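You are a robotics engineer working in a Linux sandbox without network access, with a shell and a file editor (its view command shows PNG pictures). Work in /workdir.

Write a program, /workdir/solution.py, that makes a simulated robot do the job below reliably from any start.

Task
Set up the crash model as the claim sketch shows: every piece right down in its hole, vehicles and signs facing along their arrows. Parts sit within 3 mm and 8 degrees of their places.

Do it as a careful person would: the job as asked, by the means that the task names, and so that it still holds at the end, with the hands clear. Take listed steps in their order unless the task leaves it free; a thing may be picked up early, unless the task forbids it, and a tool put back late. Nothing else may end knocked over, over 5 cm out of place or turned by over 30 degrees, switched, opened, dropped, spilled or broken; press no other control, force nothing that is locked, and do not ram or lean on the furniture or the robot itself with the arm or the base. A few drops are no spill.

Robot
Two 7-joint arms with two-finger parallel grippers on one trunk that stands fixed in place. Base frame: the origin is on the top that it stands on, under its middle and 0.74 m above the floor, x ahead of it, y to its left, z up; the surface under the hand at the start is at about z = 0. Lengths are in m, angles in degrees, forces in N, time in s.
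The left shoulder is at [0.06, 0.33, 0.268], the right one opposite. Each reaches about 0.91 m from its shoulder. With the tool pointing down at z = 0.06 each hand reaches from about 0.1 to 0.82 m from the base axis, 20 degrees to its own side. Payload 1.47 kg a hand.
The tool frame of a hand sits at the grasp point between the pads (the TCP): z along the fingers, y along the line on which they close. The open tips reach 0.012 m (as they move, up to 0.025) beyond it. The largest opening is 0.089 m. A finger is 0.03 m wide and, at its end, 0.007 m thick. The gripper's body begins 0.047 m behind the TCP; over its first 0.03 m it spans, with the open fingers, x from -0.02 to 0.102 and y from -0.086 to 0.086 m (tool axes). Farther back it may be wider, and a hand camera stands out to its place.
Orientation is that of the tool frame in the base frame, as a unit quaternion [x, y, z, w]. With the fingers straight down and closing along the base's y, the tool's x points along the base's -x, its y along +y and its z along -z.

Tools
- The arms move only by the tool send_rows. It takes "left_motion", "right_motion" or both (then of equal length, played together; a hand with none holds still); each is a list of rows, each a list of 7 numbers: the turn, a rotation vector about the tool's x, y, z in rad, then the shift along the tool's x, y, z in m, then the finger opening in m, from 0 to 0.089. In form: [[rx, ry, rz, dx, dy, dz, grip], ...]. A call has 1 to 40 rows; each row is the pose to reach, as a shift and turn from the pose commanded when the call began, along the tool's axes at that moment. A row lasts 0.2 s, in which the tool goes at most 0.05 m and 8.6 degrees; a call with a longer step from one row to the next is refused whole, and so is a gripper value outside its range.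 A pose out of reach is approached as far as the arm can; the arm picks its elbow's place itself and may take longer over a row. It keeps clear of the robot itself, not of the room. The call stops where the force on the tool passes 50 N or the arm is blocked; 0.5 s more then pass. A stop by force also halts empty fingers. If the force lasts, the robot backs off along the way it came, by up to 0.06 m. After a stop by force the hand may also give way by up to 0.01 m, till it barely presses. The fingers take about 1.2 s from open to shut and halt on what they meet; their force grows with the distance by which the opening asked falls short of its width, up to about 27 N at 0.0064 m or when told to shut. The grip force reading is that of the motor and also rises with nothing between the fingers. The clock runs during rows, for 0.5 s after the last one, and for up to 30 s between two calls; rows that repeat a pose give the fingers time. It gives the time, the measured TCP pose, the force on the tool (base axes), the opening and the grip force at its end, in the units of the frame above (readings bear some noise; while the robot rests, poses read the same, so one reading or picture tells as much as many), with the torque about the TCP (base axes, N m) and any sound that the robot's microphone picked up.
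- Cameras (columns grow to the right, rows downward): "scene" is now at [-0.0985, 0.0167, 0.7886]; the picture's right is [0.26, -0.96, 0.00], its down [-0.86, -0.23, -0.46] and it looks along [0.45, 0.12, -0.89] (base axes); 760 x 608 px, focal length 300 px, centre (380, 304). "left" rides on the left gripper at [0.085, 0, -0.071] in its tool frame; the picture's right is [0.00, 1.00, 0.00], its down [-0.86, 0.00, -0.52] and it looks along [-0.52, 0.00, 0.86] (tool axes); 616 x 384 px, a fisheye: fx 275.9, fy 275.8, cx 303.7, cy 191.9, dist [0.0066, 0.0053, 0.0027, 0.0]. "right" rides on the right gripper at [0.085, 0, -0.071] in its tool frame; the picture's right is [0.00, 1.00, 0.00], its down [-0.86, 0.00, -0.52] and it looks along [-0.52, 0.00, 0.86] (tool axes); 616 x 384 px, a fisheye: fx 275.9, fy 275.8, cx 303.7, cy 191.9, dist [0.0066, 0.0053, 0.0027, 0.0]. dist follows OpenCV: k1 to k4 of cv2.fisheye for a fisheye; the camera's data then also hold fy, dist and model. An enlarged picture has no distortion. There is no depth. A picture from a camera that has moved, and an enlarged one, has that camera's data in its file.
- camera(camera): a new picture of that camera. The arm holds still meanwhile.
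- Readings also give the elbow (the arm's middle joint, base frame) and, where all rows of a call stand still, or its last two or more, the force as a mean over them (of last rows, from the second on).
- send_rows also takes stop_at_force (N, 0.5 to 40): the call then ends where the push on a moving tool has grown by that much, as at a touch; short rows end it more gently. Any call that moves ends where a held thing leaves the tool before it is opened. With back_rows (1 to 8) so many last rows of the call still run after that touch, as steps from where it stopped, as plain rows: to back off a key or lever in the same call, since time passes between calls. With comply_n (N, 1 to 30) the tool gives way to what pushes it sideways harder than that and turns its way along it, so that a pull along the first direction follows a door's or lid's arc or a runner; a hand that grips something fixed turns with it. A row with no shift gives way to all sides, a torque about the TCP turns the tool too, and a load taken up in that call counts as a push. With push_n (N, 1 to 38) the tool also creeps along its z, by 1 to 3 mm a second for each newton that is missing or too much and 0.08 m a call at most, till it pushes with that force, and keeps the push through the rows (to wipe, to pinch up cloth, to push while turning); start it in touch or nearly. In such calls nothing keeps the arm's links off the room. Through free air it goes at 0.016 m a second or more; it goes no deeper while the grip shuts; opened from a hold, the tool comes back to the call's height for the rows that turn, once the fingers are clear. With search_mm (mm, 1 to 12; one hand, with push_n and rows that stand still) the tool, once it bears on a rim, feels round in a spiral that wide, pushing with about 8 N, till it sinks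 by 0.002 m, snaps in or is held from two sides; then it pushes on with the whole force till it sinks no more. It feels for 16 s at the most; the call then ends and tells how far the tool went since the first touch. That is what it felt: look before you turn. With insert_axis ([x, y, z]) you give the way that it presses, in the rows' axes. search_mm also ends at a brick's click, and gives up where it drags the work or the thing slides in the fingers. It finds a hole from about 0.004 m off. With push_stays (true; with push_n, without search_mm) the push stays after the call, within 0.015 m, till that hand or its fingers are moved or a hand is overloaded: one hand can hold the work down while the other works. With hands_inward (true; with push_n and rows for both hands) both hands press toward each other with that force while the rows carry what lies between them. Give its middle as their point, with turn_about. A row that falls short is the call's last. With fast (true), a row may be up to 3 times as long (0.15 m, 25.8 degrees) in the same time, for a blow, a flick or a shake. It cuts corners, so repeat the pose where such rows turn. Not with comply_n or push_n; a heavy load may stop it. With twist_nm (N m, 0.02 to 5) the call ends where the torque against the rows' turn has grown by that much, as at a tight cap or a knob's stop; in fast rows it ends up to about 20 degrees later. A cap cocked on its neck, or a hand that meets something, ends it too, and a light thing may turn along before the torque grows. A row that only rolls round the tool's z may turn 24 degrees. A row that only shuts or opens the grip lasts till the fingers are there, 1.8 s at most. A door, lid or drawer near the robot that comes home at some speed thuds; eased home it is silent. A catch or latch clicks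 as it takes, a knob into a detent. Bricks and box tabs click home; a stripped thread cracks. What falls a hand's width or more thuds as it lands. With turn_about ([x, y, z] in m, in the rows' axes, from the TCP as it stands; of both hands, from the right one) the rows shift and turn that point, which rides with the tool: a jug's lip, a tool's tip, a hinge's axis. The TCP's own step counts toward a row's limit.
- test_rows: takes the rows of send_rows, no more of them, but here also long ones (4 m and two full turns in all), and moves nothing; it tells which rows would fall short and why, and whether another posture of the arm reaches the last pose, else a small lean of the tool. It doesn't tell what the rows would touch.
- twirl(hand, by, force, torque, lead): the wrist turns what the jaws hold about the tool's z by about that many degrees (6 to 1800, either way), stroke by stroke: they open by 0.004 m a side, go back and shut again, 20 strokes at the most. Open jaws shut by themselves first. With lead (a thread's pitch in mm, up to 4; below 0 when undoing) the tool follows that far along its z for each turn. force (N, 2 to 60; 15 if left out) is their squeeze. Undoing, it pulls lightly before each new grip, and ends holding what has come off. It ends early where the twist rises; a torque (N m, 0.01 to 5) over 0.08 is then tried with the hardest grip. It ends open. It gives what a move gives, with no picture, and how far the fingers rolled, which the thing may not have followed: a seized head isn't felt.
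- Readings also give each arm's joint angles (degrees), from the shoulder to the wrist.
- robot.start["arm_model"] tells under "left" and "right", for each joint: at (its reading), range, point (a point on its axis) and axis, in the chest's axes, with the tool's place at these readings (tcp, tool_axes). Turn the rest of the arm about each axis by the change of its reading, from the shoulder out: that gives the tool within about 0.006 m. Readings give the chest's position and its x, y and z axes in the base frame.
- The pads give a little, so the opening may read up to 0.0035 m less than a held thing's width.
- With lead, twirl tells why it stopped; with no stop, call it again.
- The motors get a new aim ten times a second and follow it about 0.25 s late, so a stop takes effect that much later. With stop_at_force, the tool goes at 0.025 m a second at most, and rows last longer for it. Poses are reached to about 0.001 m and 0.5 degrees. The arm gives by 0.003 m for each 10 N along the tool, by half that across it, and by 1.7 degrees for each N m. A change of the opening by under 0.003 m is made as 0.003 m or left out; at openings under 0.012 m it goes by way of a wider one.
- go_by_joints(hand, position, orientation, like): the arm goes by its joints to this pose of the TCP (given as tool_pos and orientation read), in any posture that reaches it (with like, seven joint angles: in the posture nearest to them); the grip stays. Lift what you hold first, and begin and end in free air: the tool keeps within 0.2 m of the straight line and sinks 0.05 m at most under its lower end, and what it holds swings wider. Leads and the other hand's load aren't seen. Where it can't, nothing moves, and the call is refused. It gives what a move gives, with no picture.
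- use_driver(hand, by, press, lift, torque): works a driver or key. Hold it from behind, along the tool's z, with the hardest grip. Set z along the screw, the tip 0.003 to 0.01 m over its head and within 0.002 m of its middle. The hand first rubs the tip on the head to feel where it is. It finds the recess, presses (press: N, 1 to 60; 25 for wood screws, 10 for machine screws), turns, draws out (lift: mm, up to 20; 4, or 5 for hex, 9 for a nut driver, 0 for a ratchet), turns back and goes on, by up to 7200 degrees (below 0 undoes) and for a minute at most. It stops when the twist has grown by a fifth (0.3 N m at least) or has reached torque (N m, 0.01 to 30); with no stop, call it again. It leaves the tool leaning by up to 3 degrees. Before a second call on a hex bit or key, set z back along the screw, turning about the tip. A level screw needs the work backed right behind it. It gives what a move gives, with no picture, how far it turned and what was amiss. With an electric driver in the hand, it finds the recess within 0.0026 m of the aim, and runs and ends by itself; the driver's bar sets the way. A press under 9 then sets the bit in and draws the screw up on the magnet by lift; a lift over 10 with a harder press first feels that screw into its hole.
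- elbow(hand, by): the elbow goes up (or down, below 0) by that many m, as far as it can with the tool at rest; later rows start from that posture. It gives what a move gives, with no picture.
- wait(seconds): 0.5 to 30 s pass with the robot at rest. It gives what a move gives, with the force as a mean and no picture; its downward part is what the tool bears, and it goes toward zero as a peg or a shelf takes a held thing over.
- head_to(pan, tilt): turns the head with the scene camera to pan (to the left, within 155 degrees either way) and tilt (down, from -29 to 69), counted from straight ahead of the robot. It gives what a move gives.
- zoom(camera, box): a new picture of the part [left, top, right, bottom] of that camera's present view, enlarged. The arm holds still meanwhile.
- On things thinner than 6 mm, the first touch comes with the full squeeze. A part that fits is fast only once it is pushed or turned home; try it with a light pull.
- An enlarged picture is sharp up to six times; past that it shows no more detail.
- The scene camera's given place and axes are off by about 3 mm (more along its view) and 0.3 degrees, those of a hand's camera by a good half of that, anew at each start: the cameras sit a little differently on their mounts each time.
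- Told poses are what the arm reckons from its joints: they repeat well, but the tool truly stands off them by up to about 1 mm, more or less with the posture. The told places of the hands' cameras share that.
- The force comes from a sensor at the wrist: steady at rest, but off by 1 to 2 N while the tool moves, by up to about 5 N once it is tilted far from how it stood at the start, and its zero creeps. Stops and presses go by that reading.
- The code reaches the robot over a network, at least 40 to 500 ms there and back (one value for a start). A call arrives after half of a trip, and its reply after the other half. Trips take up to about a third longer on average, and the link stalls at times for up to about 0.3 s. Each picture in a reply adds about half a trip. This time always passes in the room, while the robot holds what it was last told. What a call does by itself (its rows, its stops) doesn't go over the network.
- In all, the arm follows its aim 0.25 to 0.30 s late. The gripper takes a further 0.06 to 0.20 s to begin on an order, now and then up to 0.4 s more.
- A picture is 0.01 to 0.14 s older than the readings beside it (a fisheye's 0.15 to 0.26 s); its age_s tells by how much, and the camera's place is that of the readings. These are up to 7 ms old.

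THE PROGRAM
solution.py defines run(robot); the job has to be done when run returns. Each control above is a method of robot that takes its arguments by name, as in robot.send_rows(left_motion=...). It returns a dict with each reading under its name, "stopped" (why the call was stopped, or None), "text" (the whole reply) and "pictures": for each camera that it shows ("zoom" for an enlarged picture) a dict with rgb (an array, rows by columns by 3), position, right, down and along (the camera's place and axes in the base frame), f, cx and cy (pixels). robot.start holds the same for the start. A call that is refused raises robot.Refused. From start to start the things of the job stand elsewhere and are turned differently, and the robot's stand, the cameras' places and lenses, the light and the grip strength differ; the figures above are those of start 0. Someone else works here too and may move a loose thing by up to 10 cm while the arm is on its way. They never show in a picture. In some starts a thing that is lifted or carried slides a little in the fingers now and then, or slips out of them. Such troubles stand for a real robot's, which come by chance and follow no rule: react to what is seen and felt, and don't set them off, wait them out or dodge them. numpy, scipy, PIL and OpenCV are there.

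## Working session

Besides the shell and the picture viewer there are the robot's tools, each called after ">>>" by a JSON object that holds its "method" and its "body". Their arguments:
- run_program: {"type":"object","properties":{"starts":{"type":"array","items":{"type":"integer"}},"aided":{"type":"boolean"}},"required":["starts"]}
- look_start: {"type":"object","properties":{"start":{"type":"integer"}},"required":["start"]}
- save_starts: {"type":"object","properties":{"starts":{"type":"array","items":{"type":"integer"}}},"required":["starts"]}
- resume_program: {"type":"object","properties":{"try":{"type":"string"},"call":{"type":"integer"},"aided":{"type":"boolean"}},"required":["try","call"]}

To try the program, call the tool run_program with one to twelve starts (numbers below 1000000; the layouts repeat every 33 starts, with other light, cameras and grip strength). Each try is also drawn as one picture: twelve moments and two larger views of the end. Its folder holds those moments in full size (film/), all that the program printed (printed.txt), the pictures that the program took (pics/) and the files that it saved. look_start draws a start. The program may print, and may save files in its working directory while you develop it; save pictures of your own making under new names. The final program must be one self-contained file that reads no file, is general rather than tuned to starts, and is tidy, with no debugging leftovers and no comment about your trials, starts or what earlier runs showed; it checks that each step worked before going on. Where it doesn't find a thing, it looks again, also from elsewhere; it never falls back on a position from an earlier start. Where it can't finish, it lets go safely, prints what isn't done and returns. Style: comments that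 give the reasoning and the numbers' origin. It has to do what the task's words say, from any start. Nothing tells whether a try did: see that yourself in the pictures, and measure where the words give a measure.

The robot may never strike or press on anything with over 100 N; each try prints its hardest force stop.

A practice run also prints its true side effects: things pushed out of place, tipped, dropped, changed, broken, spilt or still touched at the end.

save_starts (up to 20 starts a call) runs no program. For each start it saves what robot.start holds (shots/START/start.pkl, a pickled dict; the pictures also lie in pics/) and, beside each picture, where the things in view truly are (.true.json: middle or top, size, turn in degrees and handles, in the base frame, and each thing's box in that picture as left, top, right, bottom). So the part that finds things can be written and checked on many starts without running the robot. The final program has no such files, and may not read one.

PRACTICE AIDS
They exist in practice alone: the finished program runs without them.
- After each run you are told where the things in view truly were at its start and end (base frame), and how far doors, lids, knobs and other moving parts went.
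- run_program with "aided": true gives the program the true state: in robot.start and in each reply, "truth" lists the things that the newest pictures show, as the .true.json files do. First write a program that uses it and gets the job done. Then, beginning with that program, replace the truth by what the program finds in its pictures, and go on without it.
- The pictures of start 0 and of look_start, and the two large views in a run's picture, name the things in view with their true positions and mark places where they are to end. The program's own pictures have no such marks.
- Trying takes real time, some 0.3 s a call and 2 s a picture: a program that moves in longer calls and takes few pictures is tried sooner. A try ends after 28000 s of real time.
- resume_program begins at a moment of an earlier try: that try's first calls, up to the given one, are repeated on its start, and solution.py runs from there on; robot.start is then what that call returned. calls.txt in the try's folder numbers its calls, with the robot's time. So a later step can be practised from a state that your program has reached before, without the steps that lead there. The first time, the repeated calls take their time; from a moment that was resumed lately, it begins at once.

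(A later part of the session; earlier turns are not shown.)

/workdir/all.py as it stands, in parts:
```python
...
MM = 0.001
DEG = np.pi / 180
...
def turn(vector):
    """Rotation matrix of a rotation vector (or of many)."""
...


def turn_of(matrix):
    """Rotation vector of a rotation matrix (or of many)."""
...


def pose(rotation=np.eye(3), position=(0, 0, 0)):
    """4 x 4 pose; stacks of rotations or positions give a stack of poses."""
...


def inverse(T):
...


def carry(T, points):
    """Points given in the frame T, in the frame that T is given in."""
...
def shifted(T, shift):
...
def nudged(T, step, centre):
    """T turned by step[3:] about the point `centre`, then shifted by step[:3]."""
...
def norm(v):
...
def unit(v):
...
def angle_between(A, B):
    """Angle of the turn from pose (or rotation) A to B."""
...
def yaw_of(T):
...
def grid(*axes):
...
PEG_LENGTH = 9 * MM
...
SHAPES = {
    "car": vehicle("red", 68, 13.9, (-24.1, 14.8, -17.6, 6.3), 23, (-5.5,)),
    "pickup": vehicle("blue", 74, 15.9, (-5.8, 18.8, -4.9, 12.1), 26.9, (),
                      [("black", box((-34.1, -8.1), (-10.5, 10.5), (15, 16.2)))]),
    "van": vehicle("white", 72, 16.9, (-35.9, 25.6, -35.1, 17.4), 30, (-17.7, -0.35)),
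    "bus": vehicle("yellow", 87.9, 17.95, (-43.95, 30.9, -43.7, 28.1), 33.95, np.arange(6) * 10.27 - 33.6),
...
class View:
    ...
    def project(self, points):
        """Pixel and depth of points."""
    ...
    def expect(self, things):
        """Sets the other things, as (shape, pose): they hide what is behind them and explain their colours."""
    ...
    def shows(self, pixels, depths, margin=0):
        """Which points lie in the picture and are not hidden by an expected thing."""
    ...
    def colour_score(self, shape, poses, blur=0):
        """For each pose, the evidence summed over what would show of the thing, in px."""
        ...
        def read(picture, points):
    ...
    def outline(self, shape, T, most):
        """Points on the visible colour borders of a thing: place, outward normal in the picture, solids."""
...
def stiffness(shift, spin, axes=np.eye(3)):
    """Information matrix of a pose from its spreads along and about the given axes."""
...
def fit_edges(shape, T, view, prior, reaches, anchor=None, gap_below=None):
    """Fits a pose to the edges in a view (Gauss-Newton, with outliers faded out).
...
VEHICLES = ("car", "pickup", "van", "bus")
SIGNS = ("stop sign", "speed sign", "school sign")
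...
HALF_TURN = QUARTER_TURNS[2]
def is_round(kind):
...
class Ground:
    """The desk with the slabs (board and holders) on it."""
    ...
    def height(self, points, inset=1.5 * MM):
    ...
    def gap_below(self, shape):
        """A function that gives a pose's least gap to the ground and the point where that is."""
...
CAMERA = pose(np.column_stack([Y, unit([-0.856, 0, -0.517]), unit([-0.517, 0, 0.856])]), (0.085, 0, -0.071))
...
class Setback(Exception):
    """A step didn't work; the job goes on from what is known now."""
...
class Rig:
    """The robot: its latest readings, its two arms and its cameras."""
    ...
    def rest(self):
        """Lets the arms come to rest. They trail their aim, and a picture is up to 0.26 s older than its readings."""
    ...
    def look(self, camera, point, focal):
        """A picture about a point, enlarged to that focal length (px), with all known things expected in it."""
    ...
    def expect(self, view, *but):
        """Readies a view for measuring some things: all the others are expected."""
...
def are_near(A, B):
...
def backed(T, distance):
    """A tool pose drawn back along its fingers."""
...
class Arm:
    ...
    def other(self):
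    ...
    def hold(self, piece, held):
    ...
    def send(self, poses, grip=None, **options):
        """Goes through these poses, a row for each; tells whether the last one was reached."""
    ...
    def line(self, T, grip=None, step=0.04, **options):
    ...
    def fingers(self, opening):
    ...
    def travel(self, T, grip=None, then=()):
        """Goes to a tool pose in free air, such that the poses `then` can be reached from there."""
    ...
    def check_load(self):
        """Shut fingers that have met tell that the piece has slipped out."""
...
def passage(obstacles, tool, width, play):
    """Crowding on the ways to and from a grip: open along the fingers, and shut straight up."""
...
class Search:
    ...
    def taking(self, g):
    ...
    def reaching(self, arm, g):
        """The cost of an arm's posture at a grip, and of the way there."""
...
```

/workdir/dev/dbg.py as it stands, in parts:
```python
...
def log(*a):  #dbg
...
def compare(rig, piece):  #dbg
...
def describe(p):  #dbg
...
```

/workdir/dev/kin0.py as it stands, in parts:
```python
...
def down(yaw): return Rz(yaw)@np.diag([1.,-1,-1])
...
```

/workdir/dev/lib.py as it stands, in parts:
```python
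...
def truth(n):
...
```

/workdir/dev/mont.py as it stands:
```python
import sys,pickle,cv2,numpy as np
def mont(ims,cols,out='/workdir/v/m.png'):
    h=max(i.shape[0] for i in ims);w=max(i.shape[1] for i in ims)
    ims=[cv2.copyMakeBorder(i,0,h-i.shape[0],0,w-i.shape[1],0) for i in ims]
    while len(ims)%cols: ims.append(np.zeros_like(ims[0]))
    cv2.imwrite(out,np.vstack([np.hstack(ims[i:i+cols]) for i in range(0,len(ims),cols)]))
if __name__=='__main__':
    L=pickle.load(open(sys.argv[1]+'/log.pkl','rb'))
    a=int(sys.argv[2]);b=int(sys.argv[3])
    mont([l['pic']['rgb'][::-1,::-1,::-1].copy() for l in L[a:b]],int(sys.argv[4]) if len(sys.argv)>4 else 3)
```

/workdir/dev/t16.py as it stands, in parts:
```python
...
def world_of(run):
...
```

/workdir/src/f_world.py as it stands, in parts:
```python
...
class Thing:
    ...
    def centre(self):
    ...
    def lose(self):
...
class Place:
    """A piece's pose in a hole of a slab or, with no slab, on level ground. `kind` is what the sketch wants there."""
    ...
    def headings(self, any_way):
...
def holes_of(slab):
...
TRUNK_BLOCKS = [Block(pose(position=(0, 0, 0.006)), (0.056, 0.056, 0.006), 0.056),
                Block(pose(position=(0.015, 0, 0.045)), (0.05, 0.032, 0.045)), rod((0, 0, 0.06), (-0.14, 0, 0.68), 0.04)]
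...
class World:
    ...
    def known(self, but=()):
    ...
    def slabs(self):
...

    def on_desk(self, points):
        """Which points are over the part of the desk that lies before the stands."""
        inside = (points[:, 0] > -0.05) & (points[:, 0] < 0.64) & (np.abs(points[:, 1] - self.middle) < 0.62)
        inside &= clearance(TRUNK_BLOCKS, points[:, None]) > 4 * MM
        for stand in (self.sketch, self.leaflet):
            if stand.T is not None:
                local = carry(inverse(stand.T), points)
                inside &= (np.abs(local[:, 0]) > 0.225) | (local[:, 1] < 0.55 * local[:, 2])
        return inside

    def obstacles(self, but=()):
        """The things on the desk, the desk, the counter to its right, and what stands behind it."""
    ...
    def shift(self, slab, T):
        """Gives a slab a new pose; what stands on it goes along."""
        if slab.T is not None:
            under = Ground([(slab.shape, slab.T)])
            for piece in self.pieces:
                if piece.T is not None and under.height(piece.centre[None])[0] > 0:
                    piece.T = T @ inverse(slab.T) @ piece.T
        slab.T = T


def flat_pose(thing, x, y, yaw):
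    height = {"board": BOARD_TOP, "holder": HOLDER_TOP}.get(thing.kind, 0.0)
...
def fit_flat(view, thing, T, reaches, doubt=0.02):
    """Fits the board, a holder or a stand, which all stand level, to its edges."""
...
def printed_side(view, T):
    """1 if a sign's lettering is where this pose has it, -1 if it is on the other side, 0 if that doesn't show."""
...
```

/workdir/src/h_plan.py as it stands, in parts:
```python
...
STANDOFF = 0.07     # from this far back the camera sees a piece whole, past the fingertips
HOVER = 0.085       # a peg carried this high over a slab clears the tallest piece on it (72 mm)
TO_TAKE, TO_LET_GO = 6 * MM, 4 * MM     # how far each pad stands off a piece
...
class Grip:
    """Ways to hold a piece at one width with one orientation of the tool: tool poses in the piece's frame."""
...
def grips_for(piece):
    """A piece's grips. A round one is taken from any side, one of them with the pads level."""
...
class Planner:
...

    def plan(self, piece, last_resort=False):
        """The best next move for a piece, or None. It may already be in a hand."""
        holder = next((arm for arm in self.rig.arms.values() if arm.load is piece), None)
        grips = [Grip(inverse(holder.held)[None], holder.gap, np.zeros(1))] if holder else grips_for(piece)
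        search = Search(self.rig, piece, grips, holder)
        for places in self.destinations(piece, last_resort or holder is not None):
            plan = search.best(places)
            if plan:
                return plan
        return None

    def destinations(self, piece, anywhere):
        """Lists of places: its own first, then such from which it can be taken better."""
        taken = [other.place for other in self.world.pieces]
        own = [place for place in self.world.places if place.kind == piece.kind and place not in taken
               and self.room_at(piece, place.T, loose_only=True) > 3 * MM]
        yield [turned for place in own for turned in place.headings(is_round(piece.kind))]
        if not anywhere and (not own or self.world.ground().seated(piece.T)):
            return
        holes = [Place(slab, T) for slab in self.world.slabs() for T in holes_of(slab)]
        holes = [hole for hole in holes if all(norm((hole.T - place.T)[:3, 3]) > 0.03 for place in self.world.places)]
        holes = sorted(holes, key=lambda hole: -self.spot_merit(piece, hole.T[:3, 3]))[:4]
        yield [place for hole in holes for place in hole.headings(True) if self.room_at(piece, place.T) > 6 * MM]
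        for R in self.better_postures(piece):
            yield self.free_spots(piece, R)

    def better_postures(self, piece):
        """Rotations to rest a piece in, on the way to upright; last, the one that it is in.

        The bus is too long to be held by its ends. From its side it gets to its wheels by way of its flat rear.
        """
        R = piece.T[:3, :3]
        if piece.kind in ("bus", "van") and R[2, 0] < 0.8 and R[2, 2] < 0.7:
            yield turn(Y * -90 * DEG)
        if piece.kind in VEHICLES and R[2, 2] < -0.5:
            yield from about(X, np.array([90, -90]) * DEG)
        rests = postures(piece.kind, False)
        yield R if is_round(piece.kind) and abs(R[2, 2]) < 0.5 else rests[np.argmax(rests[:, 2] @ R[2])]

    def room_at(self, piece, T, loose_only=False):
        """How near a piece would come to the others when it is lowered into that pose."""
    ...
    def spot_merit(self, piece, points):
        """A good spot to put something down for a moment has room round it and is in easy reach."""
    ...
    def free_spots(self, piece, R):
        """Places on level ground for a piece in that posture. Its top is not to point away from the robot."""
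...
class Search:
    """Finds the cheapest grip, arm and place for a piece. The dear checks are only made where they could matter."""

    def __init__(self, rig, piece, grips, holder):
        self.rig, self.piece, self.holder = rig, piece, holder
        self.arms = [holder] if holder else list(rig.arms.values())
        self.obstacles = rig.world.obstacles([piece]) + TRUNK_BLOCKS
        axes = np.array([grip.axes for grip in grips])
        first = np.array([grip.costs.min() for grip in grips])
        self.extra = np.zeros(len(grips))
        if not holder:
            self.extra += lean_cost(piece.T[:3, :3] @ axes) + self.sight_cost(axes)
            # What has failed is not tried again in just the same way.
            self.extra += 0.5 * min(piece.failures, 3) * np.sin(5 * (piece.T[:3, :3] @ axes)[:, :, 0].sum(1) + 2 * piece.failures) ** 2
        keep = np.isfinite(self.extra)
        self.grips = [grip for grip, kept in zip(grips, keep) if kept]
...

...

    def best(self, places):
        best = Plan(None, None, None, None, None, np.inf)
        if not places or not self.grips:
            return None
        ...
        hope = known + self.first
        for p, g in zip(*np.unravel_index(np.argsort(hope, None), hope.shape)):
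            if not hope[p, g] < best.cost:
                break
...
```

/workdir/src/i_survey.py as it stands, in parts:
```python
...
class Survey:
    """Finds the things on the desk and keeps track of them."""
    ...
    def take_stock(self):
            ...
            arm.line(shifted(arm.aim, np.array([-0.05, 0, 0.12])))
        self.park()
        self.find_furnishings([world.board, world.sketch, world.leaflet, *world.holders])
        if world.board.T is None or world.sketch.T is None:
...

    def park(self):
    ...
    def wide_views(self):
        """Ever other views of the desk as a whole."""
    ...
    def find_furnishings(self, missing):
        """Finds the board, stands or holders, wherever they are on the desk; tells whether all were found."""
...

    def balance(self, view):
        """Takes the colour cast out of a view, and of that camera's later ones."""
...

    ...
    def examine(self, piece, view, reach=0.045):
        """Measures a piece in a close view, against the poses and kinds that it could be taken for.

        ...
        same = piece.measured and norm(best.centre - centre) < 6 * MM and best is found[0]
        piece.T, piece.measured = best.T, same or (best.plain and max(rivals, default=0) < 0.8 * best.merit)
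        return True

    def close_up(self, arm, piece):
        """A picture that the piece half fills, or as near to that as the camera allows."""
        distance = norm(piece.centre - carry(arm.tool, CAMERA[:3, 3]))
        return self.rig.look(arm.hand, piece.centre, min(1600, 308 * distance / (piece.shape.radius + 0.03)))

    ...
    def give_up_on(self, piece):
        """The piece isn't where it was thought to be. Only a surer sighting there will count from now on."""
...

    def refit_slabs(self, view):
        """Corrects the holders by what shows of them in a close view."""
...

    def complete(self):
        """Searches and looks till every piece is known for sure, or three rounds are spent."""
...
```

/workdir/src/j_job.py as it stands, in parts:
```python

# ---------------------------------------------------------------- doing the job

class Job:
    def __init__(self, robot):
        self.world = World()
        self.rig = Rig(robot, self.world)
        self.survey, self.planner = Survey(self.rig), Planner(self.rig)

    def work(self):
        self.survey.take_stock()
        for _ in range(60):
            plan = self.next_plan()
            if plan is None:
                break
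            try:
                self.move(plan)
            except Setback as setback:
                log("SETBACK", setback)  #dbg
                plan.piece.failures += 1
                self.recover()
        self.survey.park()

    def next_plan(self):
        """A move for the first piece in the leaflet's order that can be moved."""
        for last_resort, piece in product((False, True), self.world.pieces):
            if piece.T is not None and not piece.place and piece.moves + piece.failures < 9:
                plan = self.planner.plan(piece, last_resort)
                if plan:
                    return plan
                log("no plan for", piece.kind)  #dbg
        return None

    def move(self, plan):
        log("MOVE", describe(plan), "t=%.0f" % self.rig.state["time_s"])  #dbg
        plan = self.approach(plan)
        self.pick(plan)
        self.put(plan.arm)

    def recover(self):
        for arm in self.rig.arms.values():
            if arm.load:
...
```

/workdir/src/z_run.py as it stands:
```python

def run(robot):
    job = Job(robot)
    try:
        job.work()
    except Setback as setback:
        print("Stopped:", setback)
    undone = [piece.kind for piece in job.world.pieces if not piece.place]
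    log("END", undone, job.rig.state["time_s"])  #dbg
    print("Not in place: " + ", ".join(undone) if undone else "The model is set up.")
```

```bash
cd /workdir; python - <<'EOF'
p='src/h_plan.py'; s=open(p).read()
a=s.index('    def plan(self, piece, last_resort=False):'); b=s.index('    def better_postures')
s=s[:a]+'''    def plan(self, piece, last_resort=False):
        """The best next move for a piece, or None: to its own place or, failing that, to a stopover."""
        search, own = Search(self.rig, piece), self.own_places(piece)
        plan = search.best(own)
        if plan or not (last_resort or search.holder or (own and not self.world.ground().seated(piece.T))):
            return plan
        return self.stopover(search, [self.spare_holes(piece), *self.flat_places(piece)])

    def aside(self, piece):
        """A move that lays a held piece down, or None."""
        return self.stopover(Search(self.rig, piece), self.flat_places(piece))

    def stopover(self, search, choices):
        """A move to one of the first places from which the next move gets the piece home, or else just to the first."""
        first = None
        for places in choices:
            for _ in range(4):
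                plan = search.best(places)
                if plan is None:
                    break
                if self.leads_home(plan):
                    return plan
                first = first or plan
                places = [place for place in places if angle_between(place.T, plan.place.T) > 20 * DEG]
        return first

    def leads_home(self, plan):
        piece, now = plan.piece, plan.piece.T
        piece.T = plan.place.T
        onward = Search(self.rig, piece, afresh=True).best(self.own_places(piece), good_enough=12)
        piece.T = now
        return onward is not None

    def own_places(self, piece):
        """The places of its kind that no loose piece is in the way of."""
        return [turned for place in self.world.free_places(piece.kind) for turned in place.headings(is_round(piece.kind))
                if self.room_at(piece, place.T, loose_only=True) > 3 * MM]

    def spare_holes(self, piece):
        holes = [Place(slab, T) for slab in self.world.slabs() for T in holes_of(slab)]
        holes = [hole for hole in holes if all(norm((hole.T - place.T)[:3, 3]) > 0.03 for place in self.world.places)]
        holes = sorted(holes, key=lambda hole: -self.spot_merit(piece, hole.T[:3, 3]))[:4]
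        return [place for hole in holes for place in hole.headings(True) if self.room_at(piece, place.T) > 6 * MM]

    def flat_places(self, piece):
        return [self.free_spots(piece, R) for R in self.better_postures(piece)]

'''+s[b:]
a=s.index('    def __init__(self, rig, piece, grips, holder):'); b=s.index('        self.obstacles = rig.world.obstacles([piece]) + TRUNK_BLOCKS')
s=s[:a]+'''    def __init__(self, rig, piece, afresh=False):
        holder = next((arm for arm in rig.arms.values() if arm.load is piece and not afresh), None)
        grips = [Grip(inverse(holder.held)[None], holder.gap, np.zeros(1))] if holder else grips_for(piece)
        self.piece, self.holder, self.arms = piece, holder, [holder] if holder else list(rig.arms.values())
'''+s[b:]
s=s.replace('''    def best(self, places):
''','''    def best(self, places, good_enough=0.0):
''').replace('''            if not hope[p, g] < best.cost:''','''            if not max(hope[p, g], good_enough) < best.cost:''')
open(p,'w').write(s)

p='src/f_world.py'; s=open(p).read()
s=s.replace('''    def on_desk(self, points):''','''    def slab_under(self, point):
        return next((slab for slab in self.slabs() if Ground([(slab.shape, slab.T)]).height(point[None])[0] > 0), None)

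    def free_places(self, kind):
        taken = [piece.place for piece in self.pieces]
        return [place for place in self.places if place.kind == kind and place not in taken]

    def on_desk(self, points):''')
a=s.index('        if slab.T is not None:\n            under = Ground'); b=s.index('        slab.T = T\n\n\ndef flat_pose')
s=s[:a]+'''        for piece in self.pieces:
            if piece.T is not None and self.slab_under(piece.centre) is slab:
                piece.T = T @ inverse(slab.T) @ piece.T
'''+s[b:]
open(p,'w').write(s)

p='src/i_survey.py'; s=open(p).read()
s=s.replace('''        self.park()
        views = [self.rig.look("scene"''','''        self.check_furnishings()
        views = [self.rig.look("scene"''')
s=s.replace('''    def balance(self, view):''','''    def check_furnishings(self):
        """Clears the view and finds again whichever of the board, holders and stands has been moved."""
        self.park()
        world, view = self.world, next(self.wide_views())
        moved = []
        for thing in world.known(world.pieces):
            T, share = fit_flat(self.rig.expect(view, thing), thing, thing.T, (5, 3, 2), 4 * MM)
            log("  still there?", thing.kind, "%.2f" % share, (T - thing.T)[:3, 3] / MM)  #dbg
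            if share < 0.35:
                moved.append(thing)
        if moved:
            self.find_furnishings(moved)

    def balance(self, view):''')
s=s.replace('''        piece.T, piece.measured = best.T, same or (best.plain and max(rivals, default=0) < 0.8 * best.merit)
        return True
''','''        piece.T, piece.measured = self.trued(best), same or (best.plain and max(rivals, default=0) < 0.8 * best.merit)
        for place in self.world.free_places(piece.kind) * piece.measured:
            off = inverse(place.T) @ piece.T
            if norm(off[:3, 3]) < 5 * MM and off[2, 2] > 0.98 and (is_round(piece.kind) or off[0, 0] > 0.98):
                self.accept(piece, place, view)
        return True

    def trued(self, sighting):
        """A piece that seems nearly upright is so exactly, and a round one in a hole is turned as the hole is."""
        T, shape, ground = sighting.T, SHAPES[sighting.kind], self.world.ground()
        if T[2, 2] < np.cos(8 * DEG):
            return T
        yaw, doubt = yaw_of(T), 5 * DEG
        if is_round(sighting.kind) and ground.seated(T):
            slab = self.world.slab_under(T[:3, 3])
            yaw, doubt = yaw_of(min(slab.T @ holes_of(slab), key=lambda hole: norm((hole - T)[:3, 3]))), 0.2 * DEG
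        upright, share = fit_edges(shape, pose(turn(Z * yaw), T[:3, 3]), sighting.view, stiffness(4 * MM, (0.2 * DEG, 0.2 * DEG, doubt)),
                                   sighting.view.reaches(T[:3, 3], 1.5, 1, 0.7), gap_below=ground.gap_below(shape))
        log("    trued %.2f -> %.2f" % (sighting.share, share), (upright - T)[:3, 3] / MM)  #dbg
        return upright if share > sighting.share - 0.12 else T

    def sits_in(self, piece, place, view):
        """Whether a piece shows right down in a place, and not back to front.

        The peg ties it to the hole, so how far it shows from there gives its height.
        """
        self.rig.expect(view, piece)
        prior, reaches = stiffness((0.3 * MM, 0.3 * MM, 4 * MM), 2 * DEG), view.reaches(place.T[:3, 3], 3, 2, 1.2, 0.6)
        T, share = fit_edges(piece.shape, place.T, view, prior, reaches)
        off = inverse(place.T) @ T
        log("  sits?", piece.kind, view.name, "share %.2f" % share, off[:3, 3] / MM, turn_of(off[:3, :3]) / DEG)  #dbg
        if piece.kind in VEHICLES and fit_edges(piece.shape, place.T @ HALF_TURN, view, prior, reaches)[1] > share + 0.05:
            return False
        if piece.kind in SIGNS and printed_side(view, T) < 0:
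            return False
        off_turn = np.arccos(min(off[2, 2], 1)) if is_round(piece.kind) else angle_between(T, place.T)
        return share > 0.55 and norm(off[:2, 3]) < 2 * MM and abs(off[2, 3]) < 2.5 * MM and off_turn < 6 * DEG

    def accept(self, piece, place, view):
        """Counts a piece as being in a place if a view shows it there; tells whether it does."""
        if not self.sits_in(piece, place, view):
            return False
        piece.T, piece.measured, piece.place = place.T, True, place.drawn if place.kind else None
        return True

    def review(self):
        """Checks from the head that all that has been placed is still there. What is in doubt gets a close look."""
        self.check_furnishings()
        board, unchecked = self.world.board, [piece for piece in self.world.pieces if piece.place]
        for corner in grid((-0.08, 0.08), (-0.06, 0.06), (0.03,)):
            view = self.rig.look("scene", carry(board.T, corner), 1800)
            if self.refit(board, view, 4 * MM):
                unchecked = [piece for piece in unchecked if not (self.shows_whole(piece, view) and self.sits_in(piece, piece.place, view))]
        for piece in unchecked:
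            piece.measured, piece.place = False, None
        self.complete()

    def shows_whole(self, piece, view):
        return self.rig.expect(view, piece).shows(*view.project(carry(piece.T, piece.shape.corners)), 8).mean() > 0.7
''')
a=s.index('    def refit_slabs(self, view):'); b=s.index('    def complete(self):')
s=s[:a]+'''    def refit(self, slab, view, doubt):
        """Corrects the board or a holder by what shows of it in a view; tells whether that fits."""
        T, share = fit_flat(self.rig.expect(view, slab), slab, slab.T, (24, 12, 6, 4, 3), doubt)
        log("    refit", slab.kind, "share %.2f" % share, (T - slab.T)[:3, 3] / MM, turn_of(T[:3, :3] @ slab.T[:3, :3].T) / DEG)  #dbg
        if share > 0.55:
            slab.T = T
            for piece in self.world.pieces:
                if piece.place:
                    piece.T = piece.place.T
        return share > 0.55

    def refit_slabs(self, view):
        for slab in self.world.slabs():
            if len(self.rig.expect(view, slab).outline(slab.shape, slab.T, 100)[0]) > 25:
                self.refit(slab, view, 4 * MM)

'''+s[b:]
s=s.replace('''    def close_up(self, arm, piece):
        """A picture that the piece half fills, or as near to that as the camera allows."""
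        distance = norm(piece.centre - carry(arm.tool, CAMERA[:3, 3]))
        return self.rig.look(arm.hand, piece.centre, min(1600, 308 * distance / (piece.shape.radius + 0.03)))''','''    def close_up(self, arm, piece, margin=0.03):
        """A picture of a piece with a margin round it, as far as the camera can enlarge (sixfold)."""
        self.rig.rest()
        distance = norm(piece.centre - carry(arm.tool, CAMERA[:3, 3]))
        return self.rig.look(arm.hand, piece.centre, min(1600, 308 * distance / (piece.shape.radius + margin)))''')
open(p,'w').write(s)

open('src/j_job.py','w').write('''

# ---------------------------------------------------------------- doing the job

MOST_TRIES = 12     # moves and failures, for each piece
PUSH = 8            # N: enough to slide a peg down its chamfer, too little to move a piece in the fingers
GIVE = 0.4 * MM     # how far the arm and its motors yield to each N
# Where to try a peg that misses its hole: along the camera's sight, which is least sure, and across.
# The chamfer finds the hole from 1.5 mm off.
TRIALS = np.array([(0, 0), (2, 0), (-2, 0), (4, 0), (-4, 0), (0, 2), (0, -2)]) * MM


class Job:
    def __init__(self, robot):
        self.world = World()
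        self.rig = Rig(robot, self.world)
        self.survey, self.planner = Survey(self.rig), Planner(self.rig)

    def work(self):
        self.survey.take_stock()
        for _ in range(4):
            while plan := self.next_plan():
                try:
                    self.move(plan)
                except Setback as setback:
                    log("SETBACK", setback)  #dbg
                    plan.piece.failures += 1
                    self.free_hands()
                    self.survey.complete()
            log("REVIEW t=%.0f" % self.rig.state["time_s"])  #dbg
            self.survey.review()
            if all(piece.place for piece in self.world.pieces):
                return
            for arm in self.rig.arms.values():        # from the parking pose, and with more room, they may be reached
                arm.ruled_out.clear()

    def next_plan(self):
        """A move for the first piece in the leaflet's order that can be moved."""
        for last_resort, piece in product((False, True), self.world.pieces):
            if piece.T is not None and not piece.place and piece.moves + piece.failures < MOST_TRIES:
                plan = self.planner.plan(piece, last_resort)
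                if plan:
                    return plan
                log("no plan for", piece.kind)  #dbg
        return None

    def move(self, plan):
        log("MOVE", describe(plan), "t=%.0f" % self.rig.state["time_s"])  #dbg
        plan = self.approach(plan)
        if plan:
            self.pick(plan)
            self.put(plan.arm, self.planner.plan)

    def free_hands(self):
        """Lays down what a hand still holds: on a free spot if it can, else straight below."""
        for arm in self.rig.arms.values():
            if arm.load:
                with suppress(Setback):
                    self.put(arm, self.planner.aside)
            if arm.load:
                piece = arm.load
                arm.line(shifted(arm.aim, -Z * piece.centre[2]), step=0.01, stop_at_force=3)
                self.let_go(arm)
                piece.lose()

    def approach(self, plan):
        """Looks at the piece from just before the grip, till the plan holds for what is seen there.

        Gives that plan, or None if the piece turns out to be in its place.
        """
        piece = plan.piece
        for _ in range(8):
            arm, tool = plan.arm, piece.T @ plan.grip
            try:
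                arm.other.park()
                arm.travel(backed(tool, STANDOFF), plan.width + 2 * TO_TAKE, then=[tool, shifted(tool, Z * 0.045)])
            except NoWay:
                log("  no way")  #dbg
                arm = None
            else:
                view = self.survey.close_up(arm, piece)
                self.survey.refit_slabs(view)
                if not self.survey.examine(piece, view):
                    self.survey.give_up_on(piece)
                    raise Setback(f"the {piece.kind} is not where it was")
                compare(self.rig, piece)  #dbg
                if piece.place:
                    return None
            plan = self.planner.plan(piece, last_resort=True)
            if plan is None:
                break
            log("  replan", describe(plan))  #dbg
            if plan.arm is arm and are_near(arm.aim, backed(piece.T @ plan.grip, STANDOFF)):
                return plan
        raise Setback(f"there is no grip on the {piece.kind}")

    def pick(self, plan):
        arm, piece = plan.arm, plan.piece
        tool, opening = piece.T @ plan.grip, plan.width + 2 * TO_TAKE
        seated = self.world.ground().seated(piece.T)
        arm.line(backed(tool, STANDOFF - 0.015), opening)
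        arrived = arm.line(tool, stop_at_force=6) or norm((arm.tool - tool)[:3, 3]) < 2.5 * MM
        if arrived:
            arm.fingers(0)
        log("  gripped", arrived, "gap %.1f of %.1f" % (arm.gap / MM, plan.width / MM), "off", (arm.tool - tool)[:3, 3] / MM)  #dbg
        if not arrived or abs(arm.gap - plan.width) > 3.5 * MM or arm.gap < 2 * MM:
            arm.fingers(opening)
            arm.line(backed(tool, STANDOFF), step=0.02)
            raise Setback(f"the {piece.kind} didn't come between the pads")
        piece.moves += 1
        # The pads centre the piece between them; along them it stays where it was.
        arm.hold(piece, shifted(inverse(plan.grip), (inverse(arm.tool) @ tool)[:3, 3] * (1, 0, 1)))
        if not arm.line(shifted(arm.aim, Z * 0.015), stop_at_force=12):
            self.ease_out(arm)
        arm.line(shifted(arm.aim, Z * 0.03), step=0.02)
        arm.check_load()
        view = self.survey.close_up(arm, piece, 0.015)
        # It rested on known ground a moment ago, so its height in the fingers is what is known best.
        yaws = np.arange(0, 90, 15) * DEG if is_round(piece.kind) and not seated else [0]
        self.measure_load(arm, view, (1.2 * MM, 0.4 * MM, 0.5 * MM), yaws)

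    def ease_out(self, arm):
        """Draws a peg straight up out of a hole, giving way sideways so that the slab isn't dragged."""
        arm.check_load()
        arm.line(shifted(arm.aim, Z * 0.014), step=0.003, comply_n=1)
        arm.aim = arm.tool

    def measure_load(self, arm, view, spread=(0.6 * MM, 0.4 * MM, 2 * MM), yaws=()):
        """Measures how the piece sits in the fingers; tells whether it has slid much.

        `spread` is the doubt along the pads, across them and in height: by default, that of sliding down.
        `yaws` are turns about its axis to try for a round piece, which only its peg gives away.
        """
        piece, before = arm.load, arm.tool @ arm.held
        self.rig.expect(view, piece)
        across = arm.tool[:3, 1]
        along = unit(np.cross(across, Z))
        axes, reaches = np.column_stack([along, across, np.cross(along, across)]), view.reaches(piece.centre, 2, 1.2, 0.6, 0.4)

        def fit(T, spread, pitch):
            prior = stiffness(spread, (DEG, pitch, DEG), axes)
            if is_round(piece.kind):        # it can roll between the pads, and tip over the line where they touch
                prior[3:, 3:] = stiffness(1, (pitch, pitch, (8 if len(yaws) else 1) * DEG), T[:3, :3])[3:, 3:]
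            return fit_edges(piece.shape, T, view, prior, reaches)

        starts = [before @ pose(turn(Z * yaw)) for yaw in (yaws if len(yaws) else [0])]
        fits = [fit(T, spread, 2 * DEG) for T in starts]
        T, share = max(fits, key=lambda fitted: fitted[1])
        if len(yaws) > 1:  #dbg
            log("    yaws", ["%.0f:%.2f" % (turn_of((inverse(before) @ f[0])[:3, :3])[2] / DEG % 90, f[1]) for f in fits])  #dbg
        if share < 0.68:
            slides = grid(np.arange(-12, 13, 2) * MM, (0,), np.arange(-20, 9, 2) * MM, (0,), np.arange(-30, 31, 6) * DEG, (0,))
            poses = nudged(T, slides @ np.kron(np.eye(2), axes.T), arm.tool[:3, 3])
            scores = view.colour_score(piece.shape, poses, round(view.reaches(piece.centre, 0.7)[0]))
            scores -= 0.1 * scores.max() * (norm(slides[:, :3] / (0.01, 1, 0.02)) + np.abs(slides[:, 4]) / (30 * DEG))
            best = max((fit(poses[k], (2 * MM, 0.5 * MM, 3 * MM), 5 * DEG) for k in np.argsort(-scores)[:40:5]), key=lambda fitted: fitted[1])
            log("    searched: %.2f -> %.2f" % (share, best[1]))  #dbg
            if best[1] > share + 0.1:
                T, share = best
        log("  in hand: share %.2f moved" % share, (T - before)[:3, 3] @ axes / MM, turn_of(T[:3, :3] @ before[:3, :3].T) @ axes / DEG)  #dbg
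        arm.hold(piece, inverse(arm.tool) @ T)
        compare(self.rig, piece)  #dbg
        return norm((T - before)[:3, 3]) > 3 * MM or norm((T - before)[:3, 2]) > 5 * DEG

    def put(self, arm, choose):
        """Carries the held piece to the place that `choose` plans for it, leaves it there and checks that."""
        piece = arm.load
        place = self.carry_over(arm, choose)
        if place.slab:
            self.insert(arm, place)
        else:
            arm.line(shifted(place.T, Z * 0.03) @ inverse(arm.held), step=0.02)
            arm.line(shifted(place.T, Z * 0.008) @ inverse(arm.held), stop_at_force=5)
            arm.line(shifted(place.T, Z * -0.003) @ inverse(arm.held), step=0.002, stop_at_force=3)
        arm.check_load()
        self.let_go(arm)
        view = self.rig.look(arm.hand, piece.centre, 750)
        self.survey.refit_slabs(view)
        if not (place.slab and self.survey.accept(piece, place, view)) and not self.survey.examine(piece, view):
            self.survey.give_up_on(piece)
            raise Setback(f"the {piece.kind} didn't stay")
        compare(self.rig, piece)  #dbg

    def carry_over(self, arm, choose):
        """Carries the held piece over a place, till the plan holds for what is seen there; gives that place."""
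        piece = arm.load
        for _ in range(8):
            plan = choose(piece)
            if plan is None:
                break
            log("  put", describe(plan))  #dbg
            place, tool = plan.place, plan.place.T @ plan.grip
            try:
                arm.other.park()
                arm.travel(shifted(tool, Z * HOVER), then=[tool, backed(tool, STANDOFF)])
            except NoWay:
                log("  no way")  #dbg
                continue
            view = self.rig.look(arm.hand, (piece.centre + place.T[:3, 3]) / 2, 450)
            slid = self.measure_load(arm, view)
            if place.slab and not self.survey.refit(place.slab, view, 8 * MM):
                self.survey.park()
                self.survey.find_furnishings([place.slab])
            elif not slid:
                return place
        raise Setback(f"there is no place for the {piece.kind}")

    def insert(self, arm, place):
        """Pushes the peg into its hole, giving way sideways. How deep it goes tells whether it is in."""
        piece, sense = arm.load, 1

        def over(height, offset=0 * Z):
            return shifted(place.T, offset + Z * (PEG_LENGTH + height)) @ inverse(arm.held)

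        arm.line(over(0.05), step=0.03)
        for trial, (along, across) in enumerate(TRIALS):
            if not arm.line(over(12 * MM), stop_at_force=6):
                break
            arm.check_load()
            view = self.rig.look(arm.hand, piece.T[:3, 3], 650)
            self.measure_load(arm, view)
            if not self.survey.refit(place.slab, view, 3 * MM):
                break
            sight = unit((piece.T[:3, 3] - view.origin) * (1, 1, 0))
            arm.line(over(3 * MM, sense * along * sight + across * np.cross(Z, sight)), stop_at_force=5)
            left = self.push(arm, place, PUSH, rock=trial > 0 and is_round(piece.kind))
            if 2 * MM < left < 7 * MM:        # past the chamfer, but it binds
                left = self.push(arm, place, 1.5 * PUSH, rock=True)
            if left < 6 * MM:        # so far in, it can't fall out, and it drops home once it is let go
                return
            if trial == 0:        # a peg that lands late is nearer to the camera than it seemed, so it fell short
                sense = 1 if left < PEG_LENGTH else -1
            self.ease_out(arm)
        arm.line(shifted(arm.aim, Z * 0.04), step=0.02)
        raise Setback(f"the {piece.kind} won't go in")

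    def push(self, arm, place, force, rock):
        """Pushes straight down, perhaps rocking about the peg, then eases off; gives the depth still to go."""
        piece = arm.load
        twists = np.array([0] * 6 + [2, 4, 6, 8, 4, 0, -2, -4, -6, -8, -4, 0, 0] if rock else [0] * 10) * DEG
        before = piece.T  #dbg
        poses = nudged(arm.aim, twists[:, None] * [0, 0, 0, 0, 0, 1 if is_round(piece.kind) else 0.4], piece.T[:3, 3])
        arm.send(poses, push_n=force, comply_n=1, insert_axis=(-arm.aim[2, :3]).tolist())
        left, pressed = (piece.T - place.T)[2, 3], arm.tool
        log("  pushed: left %.1f" % (left / MM), "drift", (piece.T - before)[:3, 3] / MM, turn_of(piece.T[:3, :3] @ before[:3, :3].T) / DEG, "force", self.rig.state[arm.hand + "_contact_force"])  #dbg
        arm.aim = shifted(pressed, -Z * force * GIVE)
        arm.line(pressed)
        log("    eased", (arm.tool - pressed)[:3, 3] / MM, self.rig.state[arm.hand + "_contact_force"])  #dbg
        arm.check_load()
        return left

    def let_go(self, arm):
        arm.load = None
        arm.fingers(arm.gap + 2 * TO_LET_GO)
        arm.line(backed(arm.aim, STANDOFF), step=0.02)
''')
open('src/z_run.py','w').write('''

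def run(robot):
    job = Job(robot)
    try:
        job.work()
    except Setback as setback:
        print("Stopped:", setback)
    with suppress(Setback):
        job.free_hands()
        job.survey.park()
    undone = [piece.kind for piece in job.world.pieces if not piece.place]
    log("END", undone, job.rig.state["time_s"])  #dbg
    print("Not in place: " + ", ".join(undone) if undone else "The model is set up.")
''')
EOF
python dev/build.py; python dev/t16.py 012_start1 012_start13 012_start19 011_start6
```

```text
2507 lines
012_start1
stop sign   up  1.00 left  w 5 tip [ 0. -0. 37.]        lean    0/   0 cost 2.1 -> OWN 5.4s
speed sign  up  1.00 left  w 5 tip [ 0.  5. 38.]        lean  -20/ -20 cost 2.7 -> OWN 5.8s
school sign up  1.00 left  w 5 tip [ 0.  2. 40.]        lean   10/  10 cost 2.4 -> OWN 5.4s
moves 15 left [] 40s
012_start13
car         up -0.00 left  w68 tip [0. 1. 9.]           lean   60/ -30 cost 16.1 -> OWN 0.1s
pickup      up -0.11 right w24 tip [ 0.  5. 15.]        lean    6/   7 cost 3.4 -> flat [ 0.   1.  -0.1] 1.5s
pickup      up -0.12 left  w74 tip [ 0. -0. 13.]        lean   57/ -40 cost 14.3 -> OWN 0.1s
moves 16 left [] 13s
012_start19
   no plan for van 0.2s
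bus         up  0.96 left  w28 tip [-15.   0.   7.]     lean   36/  20 cost 19.6 -> OWN 0.3s
   no plan for van 0.2s
   no plan for van 0.2s
   no plan for van 0.2s
   no plan for van 0.2s
   no plan for van 0.2s
   no plan for van 0.2s
   no plan for van 0.2s
   no plan for van 0.2s
   no plan for van 0.2s
   no plan for van 0.2s
   no plan for van 0.2s
   no plan for van 0.2s
moves 14 left ['van'] 14s
011_start6
pickup      up  1.00 left  w26 tip [11.  0. 18.]        lean   60/  60 cost 8.4 -> hole 1.9s
van         up -0.09 right w72 tip [0. 2. 3.]           lean   15/  14 cost 5.9 -> flat [ 0.  -1.  -0.1] 2.0s
van         up -0.10 left  w39 tip [-11.  -5.  11.]     lean   60/ -30 cost 8.4 -> flat [1. 0. 0.] 0.6s
van         up  0.00 left  w28 tip [11.  0. 10.]        lean   50/ -40 cost 15.6 -> OWN 0.2s
moves 18 left [] 17s
```

```bash
cd /workdir; cat > dev/t23.py <<'EOF'
exec(open('/workdir/dev/t16.py').read().split("if __name__")[0])
rig=world_of(sys.argv[1]); w=rig.world
for p in w.known(): print(p.kind,(p.centre/MM).round(),'%.2f'%p.T[2,2], '%.0f'%(yaw_of(p.T)/DEG))
piece=w.pieces[int(sys.argv[2])]; pl=Planner(rig)
print(len(pl.own_places(piece)))
s=Search(rig,piece); print(len(s.grips))
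rows=[]
for g,grip in enumerate(s.grips):
    t=s.taking(g)
    if np.isfinite(t.min()):
        tool=piece.T@grip.poses[np.argmin(t)]
        rows.append((t.min()+s.extra[g],grip.width/MM,tool[:3,2].round(2),[round(s.reaching(a,g),1) for a in s.arms],passage(s.obstacles,tool,grip.width,TO_TAKE)))
for r in sorted(rows,key=lambda r:r[0])[:25]: print(r)
EOF
python dev/t23.py 012_start19 2
```

```text
board [350. 119.  10.] 1.00 -90
holder [ 339. -195.    9.] 1.00 -90
holder [337. 433.   9.] 1.00 -90
sketch [602. -97. 135.] 1.00 -89
leaflet [586. 375. 131.] 1.00 -90
car [104. 123.  15.] 1.00 -0
pickup [167. -35.  17.] 1.00 116
van [626. 173.  20.] 0.92 175
bus [175. 359.  21.] 0.96 102
marker [ 313. -199.   41.] 1.00 2
hydrant [205. 565.  18.] 1.00 6
barrel [234. -93.  16.] 1.00 14
barrel [381. 334.  16.] 1.00 -27
stop sign [373. 377.  46.] 1.00 -180
stop sign [ 373. -142.   47.] 1.00 180
speed sign [372. 485.  46.] 1.00 -180
school sign [ 352. -348.   39.] 1.00 49
tree [ 281. -385.   34.] 1.00 13
tree [447. 568.  34.] 1.00 -12
lamp [ 433. -197.   49.] 1.00 3
1
134
```

```bash
cd /workdir; python - <<'EOF'
exec(open('/workdir/dev/lib.py').read())
for t in truth(19): print(t['name'],t['centre'],t['yaw'],t['tilt'])
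EOF
grep -n "van" runs/012_start19/log.txt | cut -c1-160; cat runs/012_start19/printed.txt | head -30
```

```text
model pickup [0.167, -0.035, 0.018] 116.0 0
model car [0.104, 0.123, 0.016] 0.0 0
model bus [0.176, 0.359, 0.022] 102.0 16
model van [0.221, -0.329, 0.014] -179.0 95
model barrel [0.38, 0.334, 0.016] -91.0 0
model barrel [0.234, -0.094, 0.016] -32.0 0
model hydrant [0.204, 0.565, 0.018] 6.0 0
impact marker [0.315, -0.2, 0.04] -90.0 0
stop sign [0.375, -0.143, 0.046] -90.0 0
stop sign [0.375, 0.377, 0.046] -90.0 0
speed limit sign [0.375, 0.487, 0.046] -90.0 0
school sign [0.353, -0.348, 0.039] 140.0 0
model street lamp [0.435, -0.198, 0.05] -90.0 0
model tree [0.282, -0.384, 0.035] -65.0 0
model tree [0.447, 0.568, 0.035] 149.0 0
leaflet [0.609, 0.378, 0.133] -92.0 0
16:[4] read van (125, 22, 0) 2 match 0.83 lead 6126
45:[13]   found van scene 0.54 [626. 173.  20.] up 0.92
```

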